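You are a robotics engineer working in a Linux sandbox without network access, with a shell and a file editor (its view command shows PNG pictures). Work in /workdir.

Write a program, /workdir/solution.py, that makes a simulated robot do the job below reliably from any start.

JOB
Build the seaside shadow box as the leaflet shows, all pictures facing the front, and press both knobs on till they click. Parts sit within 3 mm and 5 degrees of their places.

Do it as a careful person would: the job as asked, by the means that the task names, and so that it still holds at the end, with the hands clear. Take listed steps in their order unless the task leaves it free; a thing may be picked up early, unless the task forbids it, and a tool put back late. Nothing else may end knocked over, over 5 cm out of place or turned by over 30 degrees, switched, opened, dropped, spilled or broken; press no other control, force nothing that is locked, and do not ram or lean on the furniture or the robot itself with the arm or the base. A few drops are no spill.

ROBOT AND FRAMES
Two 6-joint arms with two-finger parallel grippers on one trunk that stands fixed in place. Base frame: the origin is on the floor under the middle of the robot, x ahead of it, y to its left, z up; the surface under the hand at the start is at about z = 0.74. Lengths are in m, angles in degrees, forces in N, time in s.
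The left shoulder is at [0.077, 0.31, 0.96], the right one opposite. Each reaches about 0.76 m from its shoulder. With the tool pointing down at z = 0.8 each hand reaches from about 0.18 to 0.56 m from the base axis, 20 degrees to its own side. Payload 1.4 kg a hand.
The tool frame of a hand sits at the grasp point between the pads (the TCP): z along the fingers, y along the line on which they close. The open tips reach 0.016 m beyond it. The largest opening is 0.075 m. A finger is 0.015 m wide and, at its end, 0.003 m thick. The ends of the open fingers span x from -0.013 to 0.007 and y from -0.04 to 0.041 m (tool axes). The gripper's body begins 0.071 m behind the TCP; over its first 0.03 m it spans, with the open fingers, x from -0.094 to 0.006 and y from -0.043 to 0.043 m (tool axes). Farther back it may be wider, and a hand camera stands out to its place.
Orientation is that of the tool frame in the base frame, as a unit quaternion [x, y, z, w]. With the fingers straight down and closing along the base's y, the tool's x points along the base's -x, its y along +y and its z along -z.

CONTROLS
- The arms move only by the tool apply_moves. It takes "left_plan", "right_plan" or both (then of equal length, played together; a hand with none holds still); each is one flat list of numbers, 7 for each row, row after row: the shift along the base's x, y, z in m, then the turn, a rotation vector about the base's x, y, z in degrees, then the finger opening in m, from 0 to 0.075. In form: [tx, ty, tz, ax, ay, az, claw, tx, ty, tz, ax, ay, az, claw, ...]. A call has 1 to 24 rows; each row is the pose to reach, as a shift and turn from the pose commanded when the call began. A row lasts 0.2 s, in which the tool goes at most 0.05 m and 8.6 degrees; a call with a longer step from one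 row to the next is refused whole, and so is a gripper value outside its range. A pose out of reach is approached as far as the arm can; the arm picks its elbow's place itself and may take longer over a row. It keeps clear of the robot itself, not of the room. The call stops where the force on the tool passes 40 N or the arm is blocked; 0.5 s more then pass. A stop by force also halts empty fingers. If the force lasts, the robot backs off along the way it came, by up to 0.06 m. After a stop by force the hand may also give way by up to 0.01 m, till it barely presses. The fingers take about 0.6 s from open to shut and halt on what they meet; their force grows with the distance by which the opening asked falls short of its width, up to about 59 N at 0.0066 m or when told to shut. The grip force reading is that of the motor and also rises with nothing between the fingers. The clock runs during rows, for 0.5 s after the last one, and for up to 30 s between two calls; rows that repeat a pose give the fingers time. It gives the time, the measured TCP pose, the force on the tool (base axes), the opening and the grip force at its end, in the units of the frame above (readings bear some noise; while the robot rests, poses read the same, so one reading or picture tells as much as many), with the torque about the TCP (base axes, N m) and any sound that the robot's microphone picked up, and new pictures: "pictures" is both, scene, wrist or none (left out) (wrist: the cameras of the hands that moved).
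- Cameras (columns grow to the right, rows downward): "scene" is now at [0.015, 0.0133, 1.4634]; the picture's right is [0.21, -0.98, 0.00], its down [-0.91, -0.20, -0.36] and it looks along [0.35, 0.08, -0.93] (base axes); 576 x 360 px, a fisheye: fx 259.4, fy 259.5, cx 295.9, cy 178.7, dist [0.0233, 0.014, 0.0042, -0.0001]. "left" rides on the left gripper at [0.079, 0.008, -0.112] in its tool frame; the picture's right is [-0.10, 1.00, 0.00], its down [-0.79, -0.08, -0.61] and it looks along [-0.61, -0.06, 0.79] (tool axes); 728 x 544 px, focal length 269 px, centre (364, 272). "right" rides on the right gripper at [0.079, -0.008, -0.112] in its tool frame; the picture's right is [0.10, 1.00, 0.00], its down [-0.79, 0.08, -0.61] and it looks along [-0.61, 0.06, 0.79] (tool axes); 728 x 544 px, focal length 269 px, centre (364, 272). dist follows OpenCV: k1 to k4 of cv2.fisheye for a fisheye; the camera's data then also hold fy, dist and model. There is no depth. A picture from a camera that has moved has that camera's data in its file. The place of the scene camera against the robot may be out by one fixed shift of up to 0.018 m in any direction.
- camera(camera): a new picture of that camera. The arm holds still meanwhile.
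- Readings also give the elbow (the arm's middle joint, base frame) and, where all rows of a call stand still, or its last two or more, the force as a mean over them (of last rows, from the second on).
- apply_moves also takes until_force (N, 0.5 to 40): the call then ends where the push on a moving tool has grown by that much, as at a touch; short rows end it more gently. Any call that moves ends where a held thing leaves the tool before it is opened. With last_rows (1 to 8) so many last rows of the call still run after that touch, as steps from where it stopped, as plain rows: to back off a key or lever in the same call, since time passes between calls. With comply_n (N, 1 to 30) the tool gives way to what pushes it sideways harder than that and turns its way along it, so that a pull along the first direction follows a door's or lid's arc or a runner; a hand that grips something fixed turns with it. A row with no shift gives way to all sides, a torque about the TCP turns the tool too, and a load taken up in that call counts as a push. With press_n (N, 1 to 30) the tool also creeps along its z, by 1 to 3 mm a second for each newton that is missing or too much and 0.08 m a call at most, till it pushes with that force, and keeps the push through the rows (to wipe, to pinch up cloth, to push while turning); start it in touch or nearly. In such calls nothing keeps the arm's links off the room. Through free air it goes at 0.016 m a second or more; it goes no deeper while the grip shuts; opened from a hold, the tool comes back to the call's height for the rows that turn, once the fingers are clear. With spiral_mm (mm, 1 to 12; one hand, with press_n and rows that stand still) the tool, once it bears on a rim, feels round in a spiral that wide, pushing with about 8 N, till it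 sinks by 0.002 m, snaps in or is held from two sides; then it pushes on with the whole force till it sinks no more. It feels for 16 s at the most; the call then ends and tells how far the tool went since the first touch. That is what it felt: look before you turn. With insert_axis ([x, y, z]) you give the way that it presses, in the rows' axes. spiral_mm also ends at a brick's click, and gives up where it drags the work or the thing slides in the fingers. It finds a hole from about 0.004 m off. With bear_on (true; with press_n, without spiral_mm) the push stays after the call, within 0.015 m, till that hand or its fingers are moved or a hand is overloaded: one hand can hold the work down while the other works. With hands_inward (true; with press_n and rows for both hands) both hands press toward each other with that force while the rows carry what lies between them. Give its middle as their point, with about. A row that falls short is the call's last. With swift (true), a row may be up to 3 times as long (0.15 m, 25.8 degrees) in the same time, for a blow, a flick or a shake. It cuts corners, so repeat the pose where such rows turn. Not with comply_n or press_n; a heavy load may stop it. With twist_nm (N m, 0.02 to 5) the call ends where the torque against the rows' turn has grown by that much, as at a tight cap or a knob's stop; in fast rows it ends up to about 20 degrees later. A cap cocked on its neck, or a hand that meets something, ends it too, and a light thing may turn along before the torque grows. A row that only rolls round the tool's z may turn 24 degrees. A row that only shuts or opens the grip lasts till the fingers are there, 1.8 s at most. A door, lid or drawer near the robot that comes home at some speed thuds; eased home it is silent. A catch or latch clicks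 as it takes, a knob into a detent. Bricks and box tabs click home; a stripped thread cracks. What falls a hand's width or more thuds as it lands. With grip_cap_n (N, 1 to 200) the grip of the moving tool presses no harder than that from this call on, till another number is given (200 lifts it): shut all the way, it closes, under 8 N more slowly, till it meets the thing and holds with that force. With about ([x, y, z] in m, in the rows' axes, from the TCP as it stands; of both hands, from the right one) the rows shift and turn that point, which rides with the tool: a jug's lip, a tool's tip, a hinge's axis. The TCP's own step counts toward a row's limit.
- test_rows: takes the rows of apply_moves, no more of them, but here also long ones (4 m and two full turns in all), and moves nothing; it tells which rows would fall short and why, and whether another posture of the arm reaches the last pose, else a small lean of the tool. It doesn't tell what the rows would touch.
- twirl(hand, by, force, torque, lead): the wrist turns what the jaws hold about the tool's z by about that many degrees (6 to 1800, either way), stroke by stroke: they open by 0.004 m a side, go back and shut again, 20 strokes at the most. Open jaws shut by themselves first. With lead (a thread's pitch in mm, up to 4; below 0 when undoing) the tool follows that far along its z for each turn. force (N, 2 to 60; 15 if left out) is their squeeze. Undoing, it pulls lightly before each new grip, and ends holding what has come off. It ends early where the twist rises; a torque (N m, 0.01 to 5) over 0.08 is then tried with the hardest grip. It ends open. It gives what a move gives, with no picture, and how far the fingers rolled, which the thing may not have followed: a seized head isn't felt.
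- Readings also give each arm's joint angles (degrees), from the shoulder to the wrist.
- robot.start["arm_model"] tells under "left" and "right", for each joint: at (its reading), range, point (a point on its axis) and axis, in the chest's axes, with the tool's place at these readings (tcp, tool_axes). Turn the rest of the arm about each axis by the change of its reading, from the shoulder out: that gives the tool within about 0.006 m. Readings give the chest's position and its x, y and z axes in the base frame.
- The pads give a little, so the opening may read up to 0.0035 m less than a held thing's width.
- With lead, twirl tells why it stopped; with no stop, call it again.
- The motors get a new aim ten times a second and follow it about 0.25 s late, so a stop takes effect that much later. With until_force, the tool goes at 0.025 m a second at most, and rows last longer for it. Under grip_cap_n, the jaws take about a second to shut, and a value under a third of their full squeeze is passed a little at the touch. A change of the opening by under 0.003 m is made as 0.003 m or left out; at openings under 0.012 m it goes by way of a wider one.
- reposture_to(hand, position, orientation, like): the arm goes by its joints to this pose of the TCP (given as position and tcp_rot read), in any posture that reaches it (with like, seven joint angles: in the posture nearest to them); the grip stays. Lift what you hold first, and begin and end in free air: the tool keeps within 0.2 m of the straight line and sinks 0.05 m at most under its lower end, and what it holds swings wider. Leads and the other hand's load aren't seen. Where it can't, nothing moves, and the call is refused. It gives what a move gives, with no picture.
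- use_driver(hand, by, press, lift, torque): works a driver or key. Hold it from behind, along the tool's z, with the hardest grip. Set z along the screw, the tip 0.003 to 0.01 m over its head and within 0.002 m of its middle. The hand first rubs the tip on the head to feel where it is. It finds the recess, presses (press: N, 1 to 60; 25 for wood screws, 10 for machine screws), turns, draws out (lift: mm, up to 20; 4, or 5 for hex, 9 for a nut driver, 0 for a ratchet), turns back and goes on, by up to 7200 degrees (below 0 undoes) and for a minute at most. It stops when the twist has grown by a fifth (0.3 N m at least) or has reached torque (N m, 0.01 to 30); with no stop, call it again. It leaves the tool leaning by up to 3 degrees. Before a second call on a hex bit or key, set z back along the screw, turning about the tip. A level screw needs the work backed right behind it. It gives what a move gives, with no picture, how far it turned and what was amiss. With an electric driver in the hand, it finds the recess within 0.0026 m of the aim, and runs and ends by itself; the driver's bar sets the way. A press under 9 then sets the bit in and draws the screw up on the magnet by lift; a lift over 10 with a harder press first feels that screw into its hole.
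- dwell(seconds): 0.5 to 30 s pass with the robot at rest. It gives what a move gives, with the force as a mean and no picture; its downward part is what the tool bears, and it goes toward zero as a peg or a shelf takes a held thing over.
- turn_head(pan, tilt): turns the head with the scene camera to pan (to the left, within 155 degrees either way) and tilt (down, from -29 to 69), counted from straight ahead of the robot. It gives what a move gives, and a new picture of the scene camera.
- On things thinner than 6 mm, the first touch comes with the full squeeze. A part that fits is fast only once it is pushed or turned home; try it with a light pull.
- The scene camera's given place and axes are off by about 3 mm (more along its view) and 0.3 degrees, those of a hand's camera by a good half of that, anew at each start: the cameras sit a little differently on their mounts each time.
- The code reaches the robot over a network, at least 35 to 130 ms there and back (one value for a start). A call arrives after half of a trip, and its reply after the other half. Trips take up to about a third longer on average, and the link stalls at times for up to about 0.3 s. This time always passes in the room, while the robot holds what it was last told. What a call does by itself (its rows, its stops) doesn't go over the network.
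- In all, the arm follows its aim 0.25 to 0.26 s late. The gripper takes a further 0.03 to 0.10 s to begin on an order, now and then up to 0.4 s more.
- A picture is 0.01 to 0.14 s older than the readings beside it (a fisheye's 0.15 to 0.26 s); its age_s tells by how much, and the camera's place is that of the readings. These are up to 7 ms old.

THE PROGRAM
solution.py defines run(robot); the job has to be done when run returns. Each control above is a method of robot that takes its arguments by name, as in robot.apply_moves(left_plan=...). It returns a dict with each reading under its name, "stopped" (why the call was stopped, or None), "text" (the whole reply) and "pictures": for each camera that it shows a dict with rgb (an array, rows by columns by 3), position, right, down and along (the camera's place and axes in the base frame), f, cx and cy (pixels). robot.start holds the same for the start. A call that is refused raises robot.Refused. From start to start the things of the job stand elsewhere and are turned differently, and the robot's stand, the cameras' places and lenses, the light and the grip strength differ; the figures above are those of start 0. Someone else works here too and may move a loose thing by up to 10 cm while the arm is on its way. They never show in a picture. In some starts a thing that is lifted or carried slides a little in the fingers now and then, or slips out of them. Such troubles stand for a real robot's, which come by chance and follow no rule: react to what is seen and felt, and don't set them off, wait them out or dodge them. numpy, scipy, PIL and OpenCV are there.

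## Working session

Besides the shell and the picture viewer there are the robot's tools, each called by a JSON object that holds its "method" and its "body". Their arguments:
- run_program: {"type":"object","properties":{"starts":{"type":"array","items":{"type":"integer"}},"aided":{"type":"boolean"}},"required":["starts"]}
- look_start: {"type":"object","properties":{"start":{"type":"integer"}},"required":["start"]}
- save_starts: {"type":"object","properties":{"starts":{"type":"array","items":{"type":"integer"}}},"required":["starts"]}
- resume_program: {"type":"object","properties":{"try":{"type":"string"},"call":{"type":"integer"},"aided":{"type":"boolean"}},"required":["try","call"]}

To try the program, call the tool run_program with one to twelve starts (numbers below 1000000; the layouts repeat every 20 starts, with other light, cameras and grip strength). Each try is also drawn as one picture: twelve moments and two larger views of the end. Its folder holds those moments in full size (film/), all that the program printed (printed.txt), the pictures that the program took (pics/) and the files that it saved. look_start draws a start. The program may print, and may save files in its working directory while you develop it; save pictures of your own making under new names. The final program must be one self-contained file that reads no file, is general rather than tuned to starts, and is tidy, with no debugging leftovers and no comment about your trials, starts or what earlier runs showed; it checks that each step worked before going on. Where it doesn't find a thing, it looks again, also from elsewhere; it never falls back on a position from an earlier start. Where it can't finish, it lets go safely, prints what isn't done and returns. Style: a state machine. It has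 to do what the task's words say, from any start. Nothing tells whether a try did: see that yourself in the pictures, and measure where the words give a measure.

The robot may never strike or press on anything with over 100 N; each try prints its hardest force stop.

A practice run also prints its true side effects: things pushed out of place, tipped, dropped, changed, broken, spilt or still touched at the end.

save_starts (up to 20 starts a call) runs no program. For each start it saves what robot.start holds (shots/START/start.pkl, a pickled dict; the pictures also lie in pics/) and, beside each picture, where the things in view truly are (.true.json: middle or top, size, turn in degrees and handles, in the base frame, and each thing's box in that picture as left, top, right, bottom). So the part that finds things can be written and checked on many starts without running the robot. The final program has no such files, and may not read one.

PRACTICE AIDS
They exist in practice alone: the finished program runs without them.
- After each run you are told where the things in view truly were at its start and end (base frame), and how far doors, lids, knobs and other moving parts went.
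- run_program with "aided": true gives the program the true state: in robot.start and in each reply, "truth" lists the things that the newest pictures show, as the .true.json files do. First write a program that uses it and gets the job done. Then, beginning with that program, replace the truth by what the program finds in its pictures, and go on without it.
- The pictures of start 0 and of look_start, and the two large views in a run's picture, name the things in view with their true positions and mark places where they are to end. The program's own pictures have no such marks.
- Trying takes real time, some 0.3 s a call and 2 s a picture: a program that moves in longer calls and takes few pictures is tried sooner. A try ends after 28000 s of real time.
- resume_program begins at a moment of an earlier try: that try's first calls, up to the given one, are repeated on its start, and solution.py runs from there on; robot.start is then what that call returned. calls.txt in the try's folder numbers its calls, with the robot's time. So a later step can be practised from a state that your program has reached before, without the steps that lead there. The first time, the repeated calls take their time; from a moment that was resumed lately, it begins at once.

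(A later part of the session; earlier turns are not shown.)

```bash
cd /workdir; cat src/60_arm.py src/65_kit.py
```

```text
# ---------------------------------------------------------------------------
# Moving an arm
# ---------------------------------------------------------------------------
class Trouble(Exception):
    """A step did not work out."""


class Obstacles:
    """The bounding boxes of some (mesh, pose) items."""
    FAR = 0.04

    def __init__(self, items):
        solids = [(inverse(T @ middle), half) for mesh, T in items for middle, half in mesh.solids]
        self.frames = np.array([frame for frame, _ in solids]).reshape(-1, 4, 4)
        self.halves = np.array([half for _, half in solids]).reshape(-1, 3)

    def distances(self, points, chosen=slice(None)):
        frames = self.frames[chosen]
        local = points @ frames[:, :3, :3].transpose(0, 2, 1) + frames[:, None, :3, 3]
        beyond = np.abs(local) - self.halves[chosen, None]
        return np.linalg.norm(np.maximum(beyond, 0), axis=2) + np.minimum(beyond.max(2), 0)

    def clearance(self, T, probes):
        """The least gap, up to FAR, between the boxes and balls (x, y, z, radius) given in the frame T."""
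        points = apply(T, probes[:, :3])
        low, high = points.min(0), points.max(0)
        frames = self.frames
        middles = -(frames[:, None, :3, 3] @ frames[:, :3, :3])[:, 0]
        extents = (self.halves[:, None] @ np.abs(frames[:, :3, :3]))[:, 0] + self.FAR + probes[:, 3].max()
        near = ((middles + extents > low) & (middles - extents < high)).all(1)
        return min((self.distances(points, near) - probes[:, 3]).min(initial=self.FAR), self.FAR)


class Arm:
    """One arm. All poses that it is given are true ones, as the belief has them."""
    OFFSETS = np.radians([0.5, 0.6, 0.6, 3, 2.5, 3.5])
    SLACK = sigmas(1.2, 0.35)
    FRICTION = np.array([0.13, 0.5, 0.2, 0.15, 0.24, 0.18])
    SCATTER, LEAST_STEP = np.radians([0.1, 0.14, 0.18, 0.16, 0.12, 0.13]), 0.06
    STIFFNESS, WIDEST = np.radians([80, 80, 80, 11, 10, 10]), 0.075

    def __init__(self, robot, belief, side):
        self.robot, self.belief, self.side, self.chain = robot, belief, side, Chain(robot.start, side)
        self.outward = 1 if side == "left" else -1
        self.berth = shift(0.186, 0.48 * self.outward, 0.99) @ turn("z", 55 * self.outward) @ DOWN
        self.shoulder = belief.add(Thing("shoulder", None, None, np.eye(4)), sigmas(25, 0.05))
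        self.joints = belief.add(Joints(self.chain, self.shoulder), self.OFFSETS)
        self.tool = belief.add(Thing("hand", None, self.joints, np.eye(4)), self.SLACK)
        # Whatever the joints' offsets, the position reads about right on the table ahead of the shoulder.
        self.joints.read(shift(0.38, 0.31 * self.outward, 0.8) @ DOWN)
        belief.tell(belief.slopes(self.joints)[:3], np.zeros(3), np.full(3, 2.5 * MM))
        self.clicks = 0
        self.note(robot.start)
        shot = robot.start["pictures"][side]
        self.lens, mount = hand_picture(shot).lens, inverse(self.joints.reading) @ camera_pose(shot)
        self.camera = belief.add(Thing("camera", None, self.tool, mount), sigmas(1.5, 0.2))
        self.command, self.opening = self.joints.reading, self.width
        self.friction, self.sag = self.FRICTION, np.zeros(6)

    def pose(self):
        return self.tool.pose()

    def items(self):
        return hand_items(self.pose(), self.width)

    def fingers(self):
        return Mesh().add(FINGER, shift(y=self.width / 2)).add(FINGER, MIRROR @ shift(y=self.width / 2))

    def links(self):
        """The forearm and the wrist, as rough bars."""
        places = apply(self.shoulder.local, self.joints.places)
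        return [(Mesh().block((-42, 42), (-42, 42), (-30, np.linalg.norm(b - a) / MM + 30), CHARCOAL), pointing(a, b))
                for a, b in zip(places[1:5], places[2:6])]

    def balls(self, angles):
        """Balls (x, y, z, radius) that outline the arm from the elbow on, at these joint readings."""
        places = apply(self.shoulder.local, self.chain.forward(angles + self.joints.offsets)[1])
        spine, hand = np.vstack([np.linspace(places[2], places[3], 7), places[4:]]), hand_probes(self.opening)
        hand = np.vstack([hand[hand[:, 3] == 0][::5], hand[hand[:, 3] > 0]])
        return np.vstack([np.c_[spine, np.full(len(spine), 0.05)],
                          np.c_[apply(self.place(angles), hand[:, :3]), hand[:, 3]]])

    def holds(self, thickness, slack=0.0):
        return self.opening == 0 and thickness - 3.6 * MM < self.width < thickness + slack + 1.5 * MM

    def note(self, reply):
        """Takes in the readings of a reply. What was known of the arm's give fades as it moves."""
        side = self.side
        reading = pose(reply[side + "_position"], Rotation.from_quat(reply[side + "_tcp_rot"]).as_matrix())
        distance, angle = gap(reading, self.joints.reading)
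        travel = distance / 0.25 + angle / 60
        share = np.exp(-travel)
        self.tool.local = nudge(share * step_of(self.tool.local))
        self.belief.fade(self.tool, share, self.SLACK)
        self.belief.loosen(self.joints, self.OFFSETS * 0.03 * np.sqrt(travel))
        self.joints.read(reading)
        self.width = reply[side + "_width"]
        self.clicks += any(sound in reply["text"] for sound in ("snap", "click"))

    def solve(self, poses):
        """Joint readings at which the tool truly has these poses, and the degrees to spare."""
        return self.chain.solve(inverse(self.shoulder.local) @ poses @ inverse(self.tool.local), self.joints.offsets)

    def place(self, angles):
        """The tool's true pose at these joint readings."""
        return self.shoulder.local @ self.chain.forward(angles + self.joints.offsets)[0] @ self.tool.local

    def send(self, commands, opening=None, rest=1, pace=0.03, **options):
        """Plays commanded poses, with rows put between them as needed, and holds the last one. Gives the reply."""
        self.opening = min(self.opening if opening is None else opening, self.WIDEST)
        rows = []
        for a, b in zip([self.command, *commands], commands):
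            count = max(1, int(np.ceil(max(np.divide(gap(a, b), (pace, 6))))))
            rows += [blend(a, b, (k + 1) / count) for k in range(count)]
        rows += [rows[-1] if rows else self.command] * rest
        for first in range(0, len(rows), 22):
            chunk, origin = rows[first:first + 22], self.command
            plan = [[*(T[:3, 3] - origin[:3, 3]), *np.degrees(arc_between(origin, T)), self.opening] for T in chunk]
            reply = self.robot.apply_moves(**{self.side + "_plan": np.ravel(plan).tolist()}, **options)
            self.note(reply)
            self.command = chunk[-1]
            if reply["stopped"] or "out of reach" in reply["text"]:
                self.note(self.robot.dwell(seconds=1.0))
                self.command = self.aim(self.joints.angles)
                raise Trouble(f"the {self.side} arm was stopped: {reply['stopped'] or 'out of reach'}")
        return reply

    def eased(self, path):
        """A path of joint readings with more put between them where the elbow, nearly straight, has to go slowly."""
        rows = []
        for a, b in zip([self.joints.angles, *path], path):
            rate = np.interp(min(a[2], b[2]), (30, 55), (2, 6))
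            rows += list(np.linspace(a, b, 2 + int(abs(b[2] - a[2]) / rate))[1:])
        return rows

    def drive(self, path, free=True, lead=0.0, **options):
        """Goes through joint readings, commanding each joint ahead by a lead and by what its friction holds back.

        A joint that is to stay is commanded to the middle of its friction band. In free air, the
        error that remains tells how wide the bands are and where they lie.
        """
        reached, ways, commands = self.joints.angles, np.zeros(6), []
        for angles in self.eased(path):
            moving = np.abs(angles - reached) > self.LEAST_STEP
            ways = np.where(moving, np.sign(angles - reached), ways)
            reached = np.where(moving, angles, reached)
            commands.append(self.aim(reached + lead + ways * self.friction))
        self.send(commands, **options)
        if free:
            short = np.clip(reached - self.joints.angles, -1, 1)
            self.sag = np.clip(self.sag + 0.3 * short * ((ways != 0) | (np.abs(short) > 0.3)), -2.5, 2.5)
            self.friction = np.clip(self.friction + 0.1 * np.clip(short, -0.4, 0.4) * ways,
                                    0.5 * self.FRICTION, 2 * self.FRICTION)

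    def aim(self, angles):
        """The pose to command for these joint angles, given how the joints sag."""
        return self.chain.forward(np.clip(angles + self.sag, *(self.chain.limits + (0.5, -0.5)).T))[0]

    def lead(self, points, forces):
        """The degrees by which the soft joints are deflected when the hand exerts forces at points (base frame)."""
        here = self.pose()
        force, torque = np.sum(forces, 0), np.cross(np.subtract(points, here[:3, 3]), forces).sum(0)
        return self.joints.slopes.T @ np.r_[force @ here[:3, :3], torque @ here[:3, :3]] / self.STIFFNESS

    def glide(self, poses, pace=0.01, **options):
        """Goes straight from pose to pose."""
        path = []
        for a, b in zip([self.pose(), *poses], poses):
            count = max(1, int(np.ceil(max(np.divide(gap(a, b), (pace, 4))))))
            path += [blend(a, b, (k + 1) / count) for k in range(count)]
        self.drive(self.solve(path)[0], **options)

    def rise(self, height, **options):
        self.glide([shift(z=height) @ self.pose()], **options)

    def error(self, goal, point):
        """The step that would bring a point of the tool to the goal, and that point's step for a radian of each joint.

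        Both are given in these axes: level along the fingers' faces, across them, and upward along them.
        """
        here, along = self.pose(), np.cross(goal[:3, 1], (0, 0, 1))
        along /= np.linalg.norm(along)
        axes = np.array([along, goal[:3, 1], np.cross(along, goal[:3, 1])])
        step = np.r_[axes @ (apply(goal, point) - apply(here, point)), axes @ arc_between(here, goal)]
        return step, adjoint(inverse(pose(apply(here, point), axes.T)) @ self.joints.pose()) @ self.joints.slopes

    def step_to(self, goal, point, tolerance, **options):
        """One small move toward the goal. As each joint that moves adds some scatter, only the useful ones do."""
        step, slopes = self.error(goal, point)
        step, slopes, best = step / tolerance, slopes / tolerance[:, None], (np.inf, None)
        for used in list(itertools.product((0, 1), repeat=6))[1:]:
            change = np.linalg.lstsq(slopes * used, step, rcond=None)[0]
            change *= np.degrees(np.abs(change)) > self.LEAST_STEP
            scatter = (slopes * self.SCATTER * (change != 0)) ** 2
            cost = ((step - slopes @ change) ** 2).sum() + 0.5 * scatter.sum() + 1e3 * (not change.any())
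            best = min(best, (cost, np.degrees(change)), key=by_first)
        self.drive([self.joints.angles + best[1]], **options)

    def settle(self, goal, point, tolerance, tries=8, **options):
        """Corrects the arm until a point of the tool is within a tolerance of where it would be at the goal."""
        for _ in range(tries):
            if (np.abs(self.error(goal, point)[0]) < tolerance).all():
                return
            self.step_to(goal, point, tolerance, **options)

    def push(self, goal, point, newtons, sway=0.0):
        """Presses a point of the tool straight down, by deflecting the joints from where they would be at a goal.

        With sway, a level force meanwhile winds outward to that many newtons, which works a caught part loose.
        """
        turns = np.linspace(0, 2, 15)[:15 * (sway > 0)]
        winding = sway * (0.4 + 0.3 * turns) * np.exp(2j * np.pi * turns)
        angles, commands = self.solve(goal)[0], []
        for level in (0, 0, *winding, 0):
            lead = self.lead([apply(self.pose(), point)], [(level.real, level.imag, -newtons)])
            commands.append(self.aim(angles + lead + np.clip(lead, -self.friction, self.friction)))
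        self.send(commands, rest=2, pace=0.015 if sway else 0.008)

    def tow(self, track, held, sole):
        """Slides a gripped thing along a track. The joints lead by what the friction under its sole takes."""
        newtons = 3.5
        for first in range(0, len(track) - 1, 4):
            leg = track[first:first + 5]
            feet, ways = apply(leg[0], sole), apply(leg[-1], sole) - apply(leg[0], sole)
            unit = self.lead(feet, ways / (np.linalg.norm(ways, axis=1)[:, None] + 0.3 * MM) / len(sole))
            goals = [shift(z=-2 * MM) @ T @ held for T in leg[1:]]
            self.glide(goals, pace=0.004, free=False, lead=newtons * unit)
            short, torques = self.solve(goals[-1])[0] - self.joints.angles, unit * self.STIFFNESS
            newtons = np.clip(newtons + 0.6 * short @ torques / (unit @ torques + 0.05), 1, 8)
        self.relax()

    def relax(self):
        """Stops pushing: the joints are commanded to where they are."""
        self.drive([self.joints.angles], free=False, pace=0.008)

    def jaws(self, opening):
        self.send([], opening, rest=4)

    def exits(self, end, obstacles, probes, room):
        """Clear ways up and in from a pose, each as its cost, its joint readings and the gap at its far end."""
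        radius = self.chain.radius(end)
        inward = self.chain.to_wrist(end) * (-1, -1, 0) / radius
        needed, found = min(obstacles.clearance(end, probes) - 1.5 * MM, room), []
        for lift, pull, power in itertools.product((0, 0.03, 0.06, 0.1, 0.15), (0, 0.04, 0.09), (2, 0.7)):
            if (power < 1 and not (lift and pull)) or pull > max(radius - 0.14, 0):
                continue
            shares = np.linspace(0, 1, 2 + int((lift + pull) / 0.015))
            steps = np.outer(shares ** power, inward * pull) + np.outer(shares, (0, 0, lift))
            path, spare = self.solve([shift(*step) @ end for step in steps])
            path = np.clip(path, *(self.chain.limits + (1, -1)).T)
            gaps = [obstacles.clearance(self.place(angles), probes) for angles in path]
            if min(gaps) >= needed:
                stretch = np.maximum(np.minimum(spare[0], (14, 3)) - spare.min(), 0) @ (0.012, 0.06)
                cost = lift + 1.3 * pull + 10 * max(room - gaps[-1], 0) + stretch
                found.append((cost, list(path), gaps[-1] - 1.5 * MM))
        return found

    def routes(self, goal, obstacles, probes, room=0.022):
        """Clear ways to the goal, as joint readings, the shortest first. A way may rise and draw in at either end."""
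        def crossing(a, b, gaps):
            ends = self.place(a), self.place(b)
            distance, angle = gap(*ends)
            path = np.linspace(a, b, 2 + int(max(distance / 0.02, angle / 5, np.abs(b - a).max() / 5)))
            for T in map(self.place, path):
                needed = min(room, *(near + 0.1 * gap(T, end)[0] for near, end in zip(gaps, ends)))
                if obstacles.clearance(T, probes) < needed:
                    return None
            return list(path)

        pairs = itertools.product(*(self.exits(end, obstacles, probes, room) for end in (self.pose(), goal)))
        for (_, first, near), (_, last, far) in sorted(pairs, key=lambda pair: pair[0][0] + pair[1][0]):
            middle = crossing(first[-1], last[-1], (near, far))
            if middle:
                yield first[1:] + middle + last[::-1]


# ---------------------------------------------------------------------------
# The things of the job, and the ways to hold them
# ---------------------------------------------------------------------------
PINCH = np.array([1.4 * MM, 0, FINGER_TIP])


def at(x, y, z=0.0, yaw=0.0):
    """A level pose, given in mm and degrees."""
    return shift(x * MM, y * MM, z * MM) @ turn("z", yaw)


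def grips_at(place, offsets=(0,), leans=(0,), yaws=(0, 180)):
    """Tool poses that pinch across a place's y, each with how awkward it is. The fingertips reach down to the place."""
    return [(place @ at(offset, 0, 5.2 * abs(np.sin(np.radians(lean))), yaw) @ turn("y", lean) @ DOWN @ shift(*-PINCH),
             0.09 * abs(lean) + 0.1 * abs(offset)) for offset in offsets for lean in leans for yaw in yaws]


class Hold:
    """A way to take up a fallen plate.

    clasp is the plate's width between the fingers if the hold is a makeshift, with which it cannot be built in.
    Fingers that overlap its faces by a bite may come at them askew; it then turns flush as it is lifted.
    """

    def __init__(self, grip, awkward, clasp=None, skew=0.0, bite=0.0):
        self.grip, self.awkward, self.clasp = grip, awkward + 6 * bool(clasp) + abs(skew) / 8, clasp
        self.onset = grip @ shift(z=FINGER_TIP - bite / 2) @ turn("x", skew) @ shift(z=bite / 2 - FINGER_TIP)
        self.droop = abs(np.tan(np.radians(skew)))
        self.slack = self.droop * bite


def edge_holds(spans):
    """Ways to hold a cutout across its edges, from either face."""
    return [Hold(grip, awkward + 6 / depth, width * MM)
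            for (x, z, angle, width), face, depth in itertools.product(spans, (90, -90), (4, 1.5, 0.7))
            for grip, awkward in grips_at(at(x, 0, z) @ turn("y", angle) @ turn("x", face) @ at(0, 0, -depth),
                                          leans=(0, 15, -15, 30, -30))]


def rim_holds(width, height):
    """Ways to hold a panel by its faces, anywhere along its rim. Near the middle of its top they are no makeshift."""
    holds, pad = [], finger_rings(np.arange(15.7, -40, -1))[:, :2].reshape(-1, 3) * MM
    for angle, along, across in ((0, width, height), (180, width, height), (90, height, width), (-90, height, width)):
        rim = at(0, 0, height / 2) @ turn("y", angle) @ at(0, 0, across / 2 - 11)
        for offset in np.linspace(-1, 1, 7) * (along / 2 - 12):
            clasp = None if angle == 0 and abs(offset) < 0.3 * width else 4 * MM
            for grip, awkward in grips_at(rim, (offset,), (0, 20, -20, 40, -40)):
                covered = np.abs(apply(grip, pad)[:, ::2] / MM - (0, height / 2)) < (width / 2, height / 2)
                bite = np.ptp(pad[covered.all(1), 2])
                holds += [Hold(grip, 2 + awkward / 3, clasp, skew, bite) for skew in (0, 12, -12, 22, -22, 32, -32)]
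    return [hold for hold in holds if hold.slack < 10 * MM]


class Part(Thing):
    """A thing to be built in.

    seat is its pose in the box, and turns are the yaws under which it looks the same. entry is how far
    above the seat it meets its socket, grooves or pins, depth how deep it stands in its holder, and short
    how far above the seat it may seem to stop when it is down.
    crowns are the grips, right at its top, for setting it upright once it stands in the box.
    """

    def __init__(self, name, mesh, side, grips, thickness, seat, entry, depth=0.0, turns=(0,), short=2.0):
        super().__init__(name, mesh, None, np.eye(4))
        self.side, self.seat, self.turns = side, seat, [turn("z", yaw) for yaw in turns]
        self.thickness, self.entry, self.depth, self.short = np.multiply((thickness, entry, depth, short), MM)
        self.height, self.sole = mesh.packed().corners[:, 2].max(), mesh.corners[mesh.corners[:, 2] < 0.1 * MM]
        self.middle = (mesh.corners.min(0) + mesh.corners.max(0)) / 2
        self.skin = np.pad(mesh.skin(), ((0, 0), (0, 1)))
        self.tolerance = sigmas((0.6, 0.5, 2.0), (1.0, 0.7, min(np.degrees(MM / np.ptp(self.skin[:, 0])), 2)))
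        body, own = hand_probes(0), Obstacles([(mesh, np.eye(4))])
        self.grips = [(grip, cost) for grip, cost in grips if own.clearance(grip, body[body[:, 3] > 0]) > 0.012]
        self.upright, self.board, self.holder, self.crowns = depth > 0, None, None, []
        self.clasp = None

    def holds(self):
        """The ways to take it up, besides its grips, if it is a plate and has fallen."""
        width, _, height = np.ptp(self.mesh.corners, axis=0) / MM
        return edge_holds(SPANS[self.name]) if self.name in SPANS else rim_holds(width, height)

    def girth(self):
        """How far it keeps the fingers apart, as it is held now."""
        return self.clasp or self.thickness

    def lift(self, grip):
        """How far the hand has to rise from a grip to be clear of it, or to have drawn it out of its holder."""
        return max(self.height - apply(grip, PINCH)[2], self.depth) + 0.016

    def sway(self):
        """How far its top is off because it leans on what it stands in."""
        return self.height * np.radians(tilt(self.local))


IN_SLOT = sigmas((0.25, 0.2, 0.15), (1.0, 0.15, 0.3))
LOOSE = sigmas((10, 10, 6), (5, 5, 8))


class Kit:
    """Everything on the table. The parts are listed in the leaflet's order."""

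    def __init__(self, belief):
        self.belief, self.parts = belief, []
        self.box, self.leaflet = self.add("box", box_mesh()), self.add("leaflet", leaflet_mesh())
        leans = (0, 15, -15, 30, -30, 45, -45)
        slots = [(holder, length, 9.5) for _, length, holder, _, _, _ in CUTOUTS.values()]
        slots += [(holder, 100, HOLDER_DEPTH) for holder in SIDE_HOLDERS]
        long_slots = [(holder, 152, HOLDER_DEPTH) for holder in (SKY_HOLDER, PANE_HOLDER)]
        self.boards = {"left": self.add("cutout board", board_mesh(slots)),
                       "right": self.add("panel board", board_mesh(long_slots, RAILS))}

        for name, (mesh, _, holder, socket, height, offsets) in CUTOUTS.items():
            grips = grips_at(at(0, 0, height), offsets, leans[:5])
            cutout = Part(name, mesh, "left", grips, 4, at(*socket, FLOOR_TOP), SOCKET_DEPTH, 9.5)
            cutout.crowns = grips_at(at(0, 0, max(height, cutout.height / MM - 14)), offsets, leans[:5])
            self.stand(cutout, holder)
        self.cutouts = list(self.parts)
        grooves, grips = POST_TOP - FLOOR_TOP, grips_at(at(0, 0, 66), (0, 15, -15), leans, (0,))
        for name, x, holder in zip(("left side panel", "right side panel"), (-82.4, 82.4), SIDE_HOLDERS):
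            seat = at(x, 0, FLOOR_TOP, 90)
            self.stand(Part(name, side_mesh(), "left", grips, 4, seat, grooves, HOLDER_DEPTH, (0, 180), 5), holder)
        self.striped = self.parts[-2:]
        grips = grips_at(at(0, 0, 67), (0, 15, -15, 35, -35), leans)
        for name, mesh, y, holder in (("sky", sky_mesh(), 56.4, SKY_HOLDER), ("pane", pane_mesh(), -56.4, PANE_HOLDER)):
            self.stand(Part(name, mesh, "right", grips, 4, at(0, y, FLOOR_TOP), grooves, HOLDER_DEPTH, short=5), holder)
        self.pane = self.parts[-1]
        self.lid = Part("top frame", lid_mesh(), "right", grips_at(at(0, 0, 11), (0, 12, -12), leans[:5], (0,)), 14,
                        at(0, 0, POST_TOP), PIN_TOP - POST_TOP, turns=(0, 180))
        lid_top = POST_TOP + LID_THICKNESS
        grips = [(grip, awkward + height / 2) for height in (4, 8)
                 for grip, awkward in grips_at(at(0, 0, height), (0,), leans[:5], (0, 15))]
        self.knobs = [Part(name, knob_mesh(), "right", grips, 18, at(*pin, lid_top), PIN_TOP - lid_top,
                           turns=range(0, 360, 30), short=5.5) for name, pin in zip(("front knob", "back knob"), PINS)]
        self.parts += [belief.add(part, LOOSE) for part in (self.lid, *self.knobs)]
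        for part in (self.lid, *self.knobs):
            part.board = self.boards["right"]
        self.unknown = [*self.boards.values(), self.box, self.leaflet, self.lid, *self.knobs]

        posts = [at(80 * x, 54 * y, POST_TOP - 16, yaw) for x, y in rectangle(-1, 1, -1, 1) for yaw in (0, 90)]
        rails = [at(x, y, BOARD_TOP + 3, 90) for x in RAILS for y in (-35, -85)]
        self.handles = {self.box: [(post, 16 * MM) for post in posts],
                        self.boards["left"]: [(at(*holder, BOARD_TOP + 3), 10.7 * MM) for holder, _, _ in slots],
                        self.boards["right"]: [(rail, 8 * MM) for rail in rails]}

    def add(self, name, mesh):
        return self.belief.add(Thing(name, mesh, None, np.eye(4)), LOOSE)

    def stand(self, part, holder):
        part.board, part.holder = self.boards[part.side], at(*holder, BOARD_TOP)
        part.parent, part.local = part.board, part.holder
        self.parts.append(self.belief.add(part, IN_SLOT))

    def with_riders(self, thing):
        return [thing] + [part for part in self.parts if part is not thing and part.rides_on(thing)]

    def things(self):
        """The things whose places are known."""
        return [thing for thing in (self.box, *self.boards.values(), self.leaflet, *self.parts)
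                if not any(thing.rides_on(other) for other in self.unknown)]

    def level(self, place):
        """The height of the surface, board or table, at a place."""
        for board in self.boards.values():
            if self.lies_on(board, place):
                return TABLE_Z + BOARD_TOP * MM
        return TABLE_Z

    def lies_on(self, board, place):
        known = board in self.boards.values() and board not in self.unknown
        return known and np.abs(apply(inverse(board.pose()), place)[:2]).max() < 0.14

    def nearest(self, place):
        """The box or board that is nearest to a place."""
        return min((self.box, *self.boards.values()),
                   key=lambda thing: (not self.lies_on(thing, place), np.linalg.norm(thing.pose()[:3, 3] - place)))

    def loose(self):
        """The parts that lie about by themselves."""
        return [part for part in self.parts if part.parent is None and part not in self.unknown]

    def seek(self, view, thing, middle, distance):
        """Searches a picture for a thing within a distance of a place. Tells whether it was found."""
        things, upright = self.with_riders(thing), turn("z", -90)
        others = [other for other in self.things() if other not in things]
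        if thing in self.knobs:
            spots = [spot for spot in view.red_spots(TABLE_Z + 0.018, 0.018)
                     if np.hypot(*(spot - middle)[:2]) < distance and not self.crowded(spot, others)]
            guesses, reach, sigma = [shift(*spot[:2], self.level(spot)) for spot in spots], 0.005, flat(4, 0.1)
        else:
            if thing is self.lid:
                yaws, z, sigma = range(0, 180, 12), TABLE_Z + 0.012, LOOSE
            else:
                yaws, z, sigma = range(0, 360, 12) if thing is self.box else range(-15, 16, 5), TABLE_Z, flat(10, 8)
                if thing is self.box and thing not in self.unknown:
                    yaws = heading(thing.pose()) + 90 + np.arange(-48, 49, 8)
            spots = np.arange(-int(distance / 0.18), int(distance / 0.18) + 1) * 0.2
            guesses = [shift(middle[0], middle[1] + y, z) @ turn("z", yaw) @ upright for yaw in yaws for y in spots]
            reach = min(distance, 0.17)
        found = view.search(things, guesses, reach, sigma, others).seen
        if found and thing in self.unknown:
            self.unknown.remove(thing)
        return found

    def seek_unknown(self, view):
        """Searches a picture for the things whose places are unknown: first the boards, then the rest near them."""
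        left, right = self.boards.values()
        for board, y in ((left, 0.25), (right, -0.33)):
            if board in self.unknown:
                self.seek(view, board, np.array([0.41, y, TABLE_Z]), 0.2)
        if left not in self.unknown and right not in self.unknown:
            middle, tray = (left.pose()[:3, 3] + right.pose()[:3, 3]) / 2, right.pose()[:3, 3]
            places = {self.box: (middle, 0.2), self.leaflet: (middle + (0.2, 0, 0), 0.17), self.lid: (tray, 0.2)}
            for thing, (place, distance) in {**places, **dict.fromkeys(self.knobs, (tray, 0.3))}.items():
                if thing in self.unknown:
                    self.seek(view, thing, place, distance)

    def file_plate(self, plate, place):
        """A plate has been found again at a pose. It may have sunk back into its holder, or into its seat."""
        self.unknown.remove(plate)
        self.belief.put(plate, None, place, sigmas(1.5, 1.5))
        for base, local in ((plate.board, plate.holder), (self.box, plate.seat)):
            if any(within(plate.pose(), base.pose() @ local @ turned, 4 * MM, 7) for turned in plate.turns):
                self.belief.put(plate, base, local, IN_SLOT)

    def crowded(self, spot, others):
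        """Whether a red patch there belongs to another knob or to a cutout."""
        return any(np.hypot(*(spot - thing.pose()[:3, 3])[:2]) < (0.012 if thing in self.knobs else 0.05)
                   for thing in others if thing in self.knobs + self.cutouts)
```

```bash
cd /workdir; cat src/75_crew.py src/67_hunt.py
```

```text
# ---------------------------------------------------------------------------
# Both arms together: looking at things, getting to them, taking hold of them
# ---------------------------------------------------------------------------
class Crew:
    """The arms, the cameras, and what is believed of the things on the table."""

    def __init__(self, robot):
        self.robot, self.belief = robot, Belief()
        self.arms = {side: Arm(robot, self.belief, side) for side in ("left", "right")}
        self.head = self.belief.add(Thing("head camera", None, None, np.eye(4)), sigmas(10, 0.3))
        self.kit = Kit(self.belief)
        self.plan = Planner(self.kit, self.arms)

    def other(self, arm):
        return self.plan.other(arm)

    def load(self, arm):
        return next((part for part in self.kit.parts if part.parent is arm.tool), None)

    def held(self):
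        """The part that is in either hand, if any."""
        return next(filter(None, map(self.load, self.arms.values())), None)

    def free_first(self, arms):
        return sorted(arms, key=lambda arm: self.load(arm) is not None)

    def screens(self):
        return [item for arm in self.arms.values() for item in arm.items() + arm.links()] + [TRUNK]

    def snap(self, arm):
        """A new view from a hand's camera, taken at rest and together with the readings of both arms."""
        reply = arm.send([], pictures="wrist")
        self.other(arm).note(reply)
        return View(self.belief, hand_picture(reply["pictures"][arm.side]), arm.camera, self.screens)

    def overview(self, pan, tilt):
        """A new view from the scene camera."""
        picture, place = overhead_picture(self.robot.turn_head(pan=pan, tilt=tilt)["pictures"]["scene"])
        self.belief.put(self.head, None, place, sigmas(10, 0.3))
        return View(self.belief, picture, self.head)

    def views(self):
        """Views of the whole table: from the head at several gazes, then from each free hand."""
        for gaze in ((0, 58), (15, 62), (-15, 62), (0, 48)):
            yield self.overview(*gaze)
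        for arm in self.arms.values():
            for y in (0.3, 0.05):
                if not self.load(arm) and self.visit(arm, self.plan.overlooks(arm, (0.4, y * arm.outward, TABLE_Z))):
                    yield self.snap(arm)
            self.park(arm)

    def study(self, view, anchor, without=None):
        """Fits the belief to the things that stand on the table, the anchor first. Gives each one's Match.

        While their board's place is in doubt the striped panels are left out, as they also fit one stripe off.
        """
        things, unused = self.kit.things(), [without, self.kit.leaflet, self.kit.pane, self.held()]
        if anchor is self.kit.boards["left"] and view.doubt(anchor) > 3.5:
            unused += self.kit.striped
        aside = [thing for thing in things if thing in unused]
        return view.study([anchor] + [thing for thing in things if thing not in (anchor, *aside)], aside)

    def locate(self, view, anchor, without=None):
        """Studies a hand camera's view. Gives a merit: 0 if the anchor is not in it, over 1 if all matches well.

        If things match poorly, the hand may be farther off than was thought, or the anchor may have been moved.
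        """
        before = self.belief.state()
        best = 0, before
        for attempt in range(3):
            self.belief.restore(before)
            if attempt == 1:
                self.belief.loosen(view.camera.parent, sigmas(5, 1.5))
            if attempt == 2 and not self.kit.seek(view, anchor, anchor.pose()[:3, 3], 0.12):
                break
            matches = self.study(view, anchor, without)
            match = witnessed(matches, anchor)
            merit = match.seen * (match.share + overall(matches) - 0.1 * attempt)
            best = max(best, (merit, self.belief.state()), key=by_first)
            if match.clear and overall(matches) >= 0.5:
                break
        self.belief.restore(best[1])
        return best[0]

    def look(self, arm, anchor, without=None):
        """A studied view from a hand's camera, and whether the anchor is in it.

        A picture that surprises may show the arm or a thing still on its way, so it is taken again.
        """
        before, expected = self.belief.state(), inverse(arm.pose()) @ anchor.pose()
        view = self.snap(arm)
        merit = self.locate(view, anchor, without)
        if merit < 0.95 or not within(inverse(arm.pose()) @ anchor.pose(), expected, 0.01, 3):
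            self.belief.restore(before)
            view = self.snap(arm)
            merit = self.locate(view, anchor, without)
        return view, merit > 0

    def spot(self, view, part):
        """Fits one part to a view, and gives its Match. A loose part is searched for if it has been moved."""
        others = [thing for thing in self.kit.things() if thing is not part]
        if part.parent is None and part.upright:
            return self.spot_fallen(view, part, others)
        if part.parent is None:
            self.belief.loosen(part, flat(1.5, 0.1 if part in self.kit.knobs else 1))
            match = view.study([part], others, axis=np.array([0, 0, 1.0]))[part]
            if not match.clear and self.kit.seek(view, part, part.pose()[:3, 3], 0.12):
                match = view.study([part], others)[part]
            return match
        own = view.camera is self.arms[part.side].camera
        if part is self.kit.pane and own:
            return Match()
        if part is self.held() and part.upright:
            return view.study([part], others, 0)[part] if own else self.spot_held(view, part, others)
        match = view.study([part], others, None, (part.parent if part is self.held() else part).pose()[:3, 1])[part]
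        if match.count and not match.clear and part in self.kit.cutouts and part.parent is self.kit.box:
            return self.fit_lean(view, part) or match
        return match

    def spot_fallen(self, view, plate, others):
        """Fits a fallen plate to a view. If it matches poorly, it may lie farther off than was thought."""
        before = self.belief.state()
        best = -1, None, before
        for doubt, toll in ((0.3, 0), (5, 0.15)):
            if best[0] < 0.55:
                self.belief.restore(before)
                self.belief.loosen(plate, sigmas(doubt, doubt), shift(*plate.middle))
                match = view.study([plate], others)[plate]
                best = max(best, (match.share - toll, match, self.belief.state()), key=by_first)
        self.belief.restore(best[2])
        return best[1]

    def spot_held(self, view, plate, others):
        """Fits a plate in the other hand to a view. If it matches poorly, it may have slid down between the pads.

        A view in which little of the plate shows is not used, as stray edges would fit it as well.
        """
        before, axis = self.belief.state(), plate.parent.pose()[:3, 1]
        best = 0, Match(), before
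        for slide in (None, 0, 4 * MM, 8 * MM, 12 * MM):
            self.belief.restore(before)
            plate.local = plate.local @ shift(z=-(slide or 0))
            match = view.study([plate], others, None if slide is None else 0, axis)[plate]
            if match.count < (60 if slide else 35):
                break
            flush = abs(plate.local[1, 1]) > np.cos(np.radians(3.5))
            if match.seen and flush and (match.clear or not slide):
                best = max(best, (match.share - 0.1 * bool(slide), match, self.belief.state()), key=by_first)
            if best[0] > 0.72:
                break
        self.belief.restore(best[2])
        return best[1]

    def fit_lean(self, view, cutout):
        """Fits a cutout that may stand upright in its socket, lean on a wall of it, or be wedged in it.

        Gives its Match if that is a clear one.
        """
        others = [thing for thing in self.kit.things() if thing is not cutout]
        before = self.belief.state()
        best = 0, None, before
        for angles in ((0, 2.5, -2.5, 5, -5), (8, -8, 11, -11, 14, -14)):
            for angle in angles * (best[0] == 0):
                self.belief.restore(before)
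                self.belief.put(cutout, self.kit.box, cutout.seat @ turn("x", angle), IN_SLOT)
                self.belief.loosen(cutout, sigmas((0, 0.1, 0.2), 0) * max(abs(angle) - 5, 0))
                match = view.study([cutout], others, 0)[cutout]
                merit = match.share * match.clear - 0.03 * (angle != 0)
                best = max(best, (merit, match, self.belief.state()), key=by_first)
        self.belief.restore(best[2])
        return best[1]

    def sight(self, arm, thing):
        """Looks at a thing, or at what it stands in, and makes sure that it is there."""
        base = thing.parent or thing
        if base in self.kit.parts:
            view, _ = self.look(arm, self.kit.nearest(base.pose()[:3, 3]), base)
            match = self.spot(view, base)
            found = match.seen or (base.upright and (match.share > 0.25 or not match.missing))
        else:
            view, found = self.look(arm, base)
        if not found:
            raise Trouble(f"the {thing.name} is not in sight")
        return view

    def find_fingers(self, arm, view):
        """Fits the camera's place on the hand to the outline of the open fingers."""
        arm.tool.mesh = arm.fingers()
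        close_up = View(self.belief, view.picture, arm.camera, lambda: arm.items()[2:])
        return close_up.study([arm.tool], self.kit.things(), doubt=3)[arm.tool].seen

    def face_off(self, giver, taker):
        """Each hand's camera looks at the other's fingers and at the plate between them."""
        for arm in (giver, taker):
            other, picture = self.other(arm), self.snap(arm).picture
            other.tool.mesh = other.fingers()
            view = View(self.belief, picture, arm.camera, lambda: arm.items() + other.items()[2:])
            shown = [other.tool, self.held()]
            view.study(shown, [thing for thing in self.kit.things() if thing not in shown])

    def reach(self, arm, goal, opening=None):
        """Takes a hand to a pose if there is a way that is clear of the room and of the other arm. Tells whether."""
        part, other = self.load(arm), self.other(arm)
        if within(arm.pose(), goal, 0.001, 0.3) and opening in (None, arm.opening):
            return True
        probes = with_load(part, part.local) if part else hand_probes(max(arm.opening, opening or 0))
        company = other.balls(other.joints.angles)
        room = min(0.04, apart(arm.balls(arm.joints.angles), company) - 0.005)
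        if apart(arm.balls(arm.solve(goal)[0]), company) > room:
            for path in itertools.islice(arm.routes(goal, self.plan.obstacles(arm, [part]), probes), 12):
                if all(apart(arm.balls(angles), company) > room for angles in path):
                    arm.drive(path, opening=opening, rest=2)
                    return True
        return False

    def visit(self, arm, goals):
        """Takes a hand to the first of some poses that it can reach. Tells whether there was one."""
        return any(self.reach(arm, goal) for goal in itertools.islice(goals, 6))

    def parked(self, arm):
        return gap(arm.pose(), arm.berth)[0] < 0.04

    def park(self, *arms):
        """Draws arms back beside their shoulders. An arm that bars the way is drawn back too."""
        for arm in self.free_first(arms) + self.free_first(self.arms.values()) * 2:
            if not self.parked(arm) and not all(map(self.parked, arms)):
                self.reach(arm, arm.berth)
        if not all(map(self.parked, arms)):
            raise Trouble("there is no clear way back for the hands")

    def travel(self, arm, goal, opening=None):
        """Takes a hand to a pose; the other arm is parked if it is in the way."""
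        if not self.reach(arm, goal, opening):
            self.park(self.other(arm))
            if not self.reach(arm, goal, opening):
                raise Trouble(f"there is no clear way for the {arm.side} hand")

    def creep(self, arm, step, enough):
        """Moves a hand straight up or down, as far as it reaches, till the clearance round it is enough."""
        part, height = self.load(arm), 0
        probes = with_load(part, part.local) if part else hand_probes(arm.opening)
        obstacles = self.plan.obstacles(arm, [part])
        while abs(height) < 0.3 and not enough(obstacles.clearance(shift(z=height) @ arm.pose(), probes)):
            if arm.solve(shift(z=height + step) @ arm.pose())[1] < 1:
                break
            height += step
        if height:
            arm.rise(height, pace=0.005)

    def back_off(self, arm):
        if not self.parked(arm):
            self.creep(arm, 0.01, lambda clearance: clearance > 0.02)

    def let_go(self, arm):
        if arm.opening == 0:
            arm.jaws(arm.width + 0.012)
        if self.load(arm):
            self.load(arm).clasp = None
            self.belief.attach(self.load(arm), None)

    def take_hold(self, arm, thing, grip, way, thickness, opening, slack=0.0):
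        """Closes the hand on a thing at a grip in its frame. Gives False if that has to be planned anew.

        way leads from there to where the hand sets out. slack is how much thicker the thing may seem, being askew.
        """
        aimed, back, inch = thing.pose() @ grip, shift(*way), np.divide(way, np.linalg.norm(way)) * MM
        self.travel(arm, back @ aimed, opening)
        self.sight(arm, thing)
        above, play = back @ thing.pose() @ grip, opening - thickness - slack
        if not within(thing.pose() @ grip, aimed, 0.012, 8) or arm.solve(above)[1] < 2:
            return False
        aimed = thing.pose() @ grip
        arm.settle(above, PINCH, sigmas((3, play / MM / 9, 6), 1.5), 4)
        if abs(arm.error(above, PINCH)[0][1]) > play / 4:
            return False
        arm.glide([shift(*2 * inch) @ aimed], pace=0.006)
        if arm.error(aimed, PINCH)[0][2] < -0.011:
            arm.glide([back @ arm.pose()])
            raise Trouble(f"the fingers have come down on something by the {thing.name}")
        self.sight(arm, thing)
        if not within(thing.pose() @ grip, aimed, 0.006, 6):
            arm.glide([back @ arm.pose()])
            return False
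        for short in (0, 2.5):
            arm.settle(shift(*short * inch) @ thing.pose() @ grip, PINCH, sigmas((1.5, 0.7, 1.5), (1.0, 1.5, 0.7)), 6)
            arm.jaws(0.0)
            if arm.holds(thickness, slack):
                return True
            closed = arm.width
            arm.jaws(opening)
            self.sight(arm, thing)
            if closed < thickness or not within(thing.pose() @ grip, aimed, 0.006, 6):
                break
        raise Trouble(f"the fingers closed to {closed / MM:.1f} mm on the {thing.name}")

    def take_in(self, arm, part, grip):
        """From now on the part rides on a hand, whose fingers have centred it as they closed."""
        part.side = arm.side
        self.belief.attach(part, arm.tool)
        self.loosen_in_hand(part, (0.3, 3, 0.3), (3, 0.5, 3))
        centred = sigmas(0.5, 3) if part.clasp else sigmas(0.15, (2, 0, 3) if part in self.kit.knobs else (1, 0, 0.2))
        self.belief.steer(part, inverse(grip), inverse(part.local) @ shift(*PINCH), slice(1, 6, 2), centred)

    def loosen_in_hand(self, part, mm, degrees):
        """The held part may have slid in the fingers by so much, along and about the tool's axes."""
        self.belief.loosen(part, sigmas(mm, degrees), inverse(part.local) @ shift(*PINCH))

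    def post_watcher(self, fitting):
        """Brings the free hand's camera to where it sees the face of the held plate. Tells whether it does."""
        watcher = self.other(fitting.arm)
        posts = iter(self.plan.lookouts(watcher, fitting.arm, fitting.part, fitting.aim(0)))
        for _ in range(3):
            if self.visit(watcher, posts):
                view, found = self.look(watcher, fitting.base)
                if found and self.spot(view, fitting.part).seen:
                    return True
        return False

    def check(self, fitting, eyes):
        """Looks at a part and its base with the cameras of some arms. Gives the part's Match in each picture."""
        matches = []
        for arm in eyes:
            view, found = self.look(arm, fitting.base, fitting.part)
            if found:
                matches.append(self.spot(view, fitting.part))
        if not matches:
            raise Trouble(f"the {fitting.base.name} is not in sight")
        return matches


# ---------------------------------------------------------------------------
# Finding a plate that has been dropped
# ---------------------------------------------------------------------------
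class Hunt:
    """Fits a stand-in for the plate to pictures from several places, as one picture tells little of its distance."""

    def __init__(self, kit, plate):
        self.kit, self.plate, self.dropped, self.belief = kit, plate, plate.pose(), Belief()
        self.place = np.r_[apply(self.dropped, plate.middle)[:2], TABLE_Z]
        self.anchor, self.views, self.leads = kit.nearest(self.place), [], []
        self.double = self.belief.add(Thing(plate.name, plate.mesh, None, self.dropped), LOOSE)

    def stances(self, rings):
        """Poses in which the plate may have come to rest: flat any way round, or else near by and turned but little."""
        plate, step = self.plate, 0.9 / self.plate.mesh.size()
        lying = list(itertools.product(np.arange(0, 360, step), (90, -90)))
        leaning = list(itertools.product(np.arange(-28, 29, step), (0, 25, -25, 50, -50, 70, -70, 112, -112)))
        for cell in itertools.product(range(-rings, rings + 1), repeat=2):
            place = self.place + np.r_[cell, 0] * 0.06
            for yaw, lean in lying + leaning * int(np.abs(cell).max() < 2):
                T = turn("z", heading(self.dropped) + yaw) @ turn("x", lean) @ shift(*-plate.middle)
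                yield shift(*place[:2], self.kit.level(place) - apply(T, plate.mesh.corners)[:, 2].min()) @ T

    def scored(self, view, guess, distance, shrink):
        view.ground = SLATE if self.kit.level(apply(guess, self.plate.middle)) > TABLE_Z else None
        return view.slid([self.double], guess, distance, shrink)

    def fitted(self, guess, views):
        """Fits the plate to some pictures from a guess. Gives its merit, its pose, and in how many it shows clearly."""
        double, others = self.double, self.kit.things()
        for _ in range(2):
            self.belief.put(double, None, guess, sigmas(8, 12))
            matches = []
            for view in views:
                matches.append(view.study([double], others, None if matches else 3)[double])
                ray = pointing(self.plate.middle, (inverse(double.pose()) @ view.camera.pose())[:3, 3])
                self.belief.loosen(double, sigmas((0.7, 0.7, 8), (5, 5, 1)), ray)
                lowest = min(apply(double.pose(), double.mesh.corners), key=operator.itemgetter(2))
                if lowest[2] < TABLE_Z:
                    rising = adjoint(shift(*-lowest) @ double.pose()) @ self.belief.slopes(double)
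                    self.belief.tell(rising[2:3], [TABLE_Z - lowest[2]], [MM])
            guess = double.pose()
        merits = [self.scored(view, guess, 0.002, 1)[0] * match.share * match.seen * np.sqrt(match.count)
                  for view, match in zip(views, matches)]
        shown = sum(match.clear and merit > 2.5 for match, merit in zip(matches, merits))
        return sum(merits) * (1 - gap(guess, self.dropped)[1] / 600), guess, shown

    def take(self, shot):
        """Takes in one more view. Gives the plate's pose once two pictures agree on it, else None."""
        plate, screens = self.plate, shot.screens()
        view = View(self.belief, shot.picture, Thing("camera", None, None, shot.camera.pose()), lambda: screens)
        view.explained = [thing.item() for thing in self.kit.things()]
        self.belief.add(view.camera, sigmas(0.01, 0.001))
        self.views.insert(0, view)
        guesses = self.stances(1 if len(self.views) < 4 else 3)
        for distance, shrink in ((0.04, 2), (0.008, 1)):
            ranked = sorted((self.scored(view, guess, distance, shrink) for guess in guesses), key=by_first)
            guesses = [guess for _, guess in ranked[::-1][:60]]
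        known = [plate.board.pose() @ plate.holder, self.kit.box.pose() @ plate.seat]
        singles = sorted((self.fitted(guess, [view]) for guess in distinct(known + guesses, 12)), key=by_first)
        fresh = distinct([guess for _, guess, _ in singles[::-1]], 3)
        if len(self.views) == 1:
            self.leads = [(guess, view) for guess in fresh]
            return None
        leads = self.leads[:3] + [(guess, view) for guess in fresh]
        found = [(*self.fitted(guess, [first] + [other for other in self.views if other is not first][:2]), first)
                 for guess, first in leads]
        found.sort(key=by_first, reverse=True)
        self.leads = [(guess, first) for _, guess, _, first in found]
        twin = found[0][1] @ shift(*plate.middle) @ turn("y", 180) @ shift(*-plate.middle)
        self.best = max(found[0][:3], self.fitted(twin, self.views[:3]), key=by_first)
        return self.best[1] if self.best[2] > 1 else None
```

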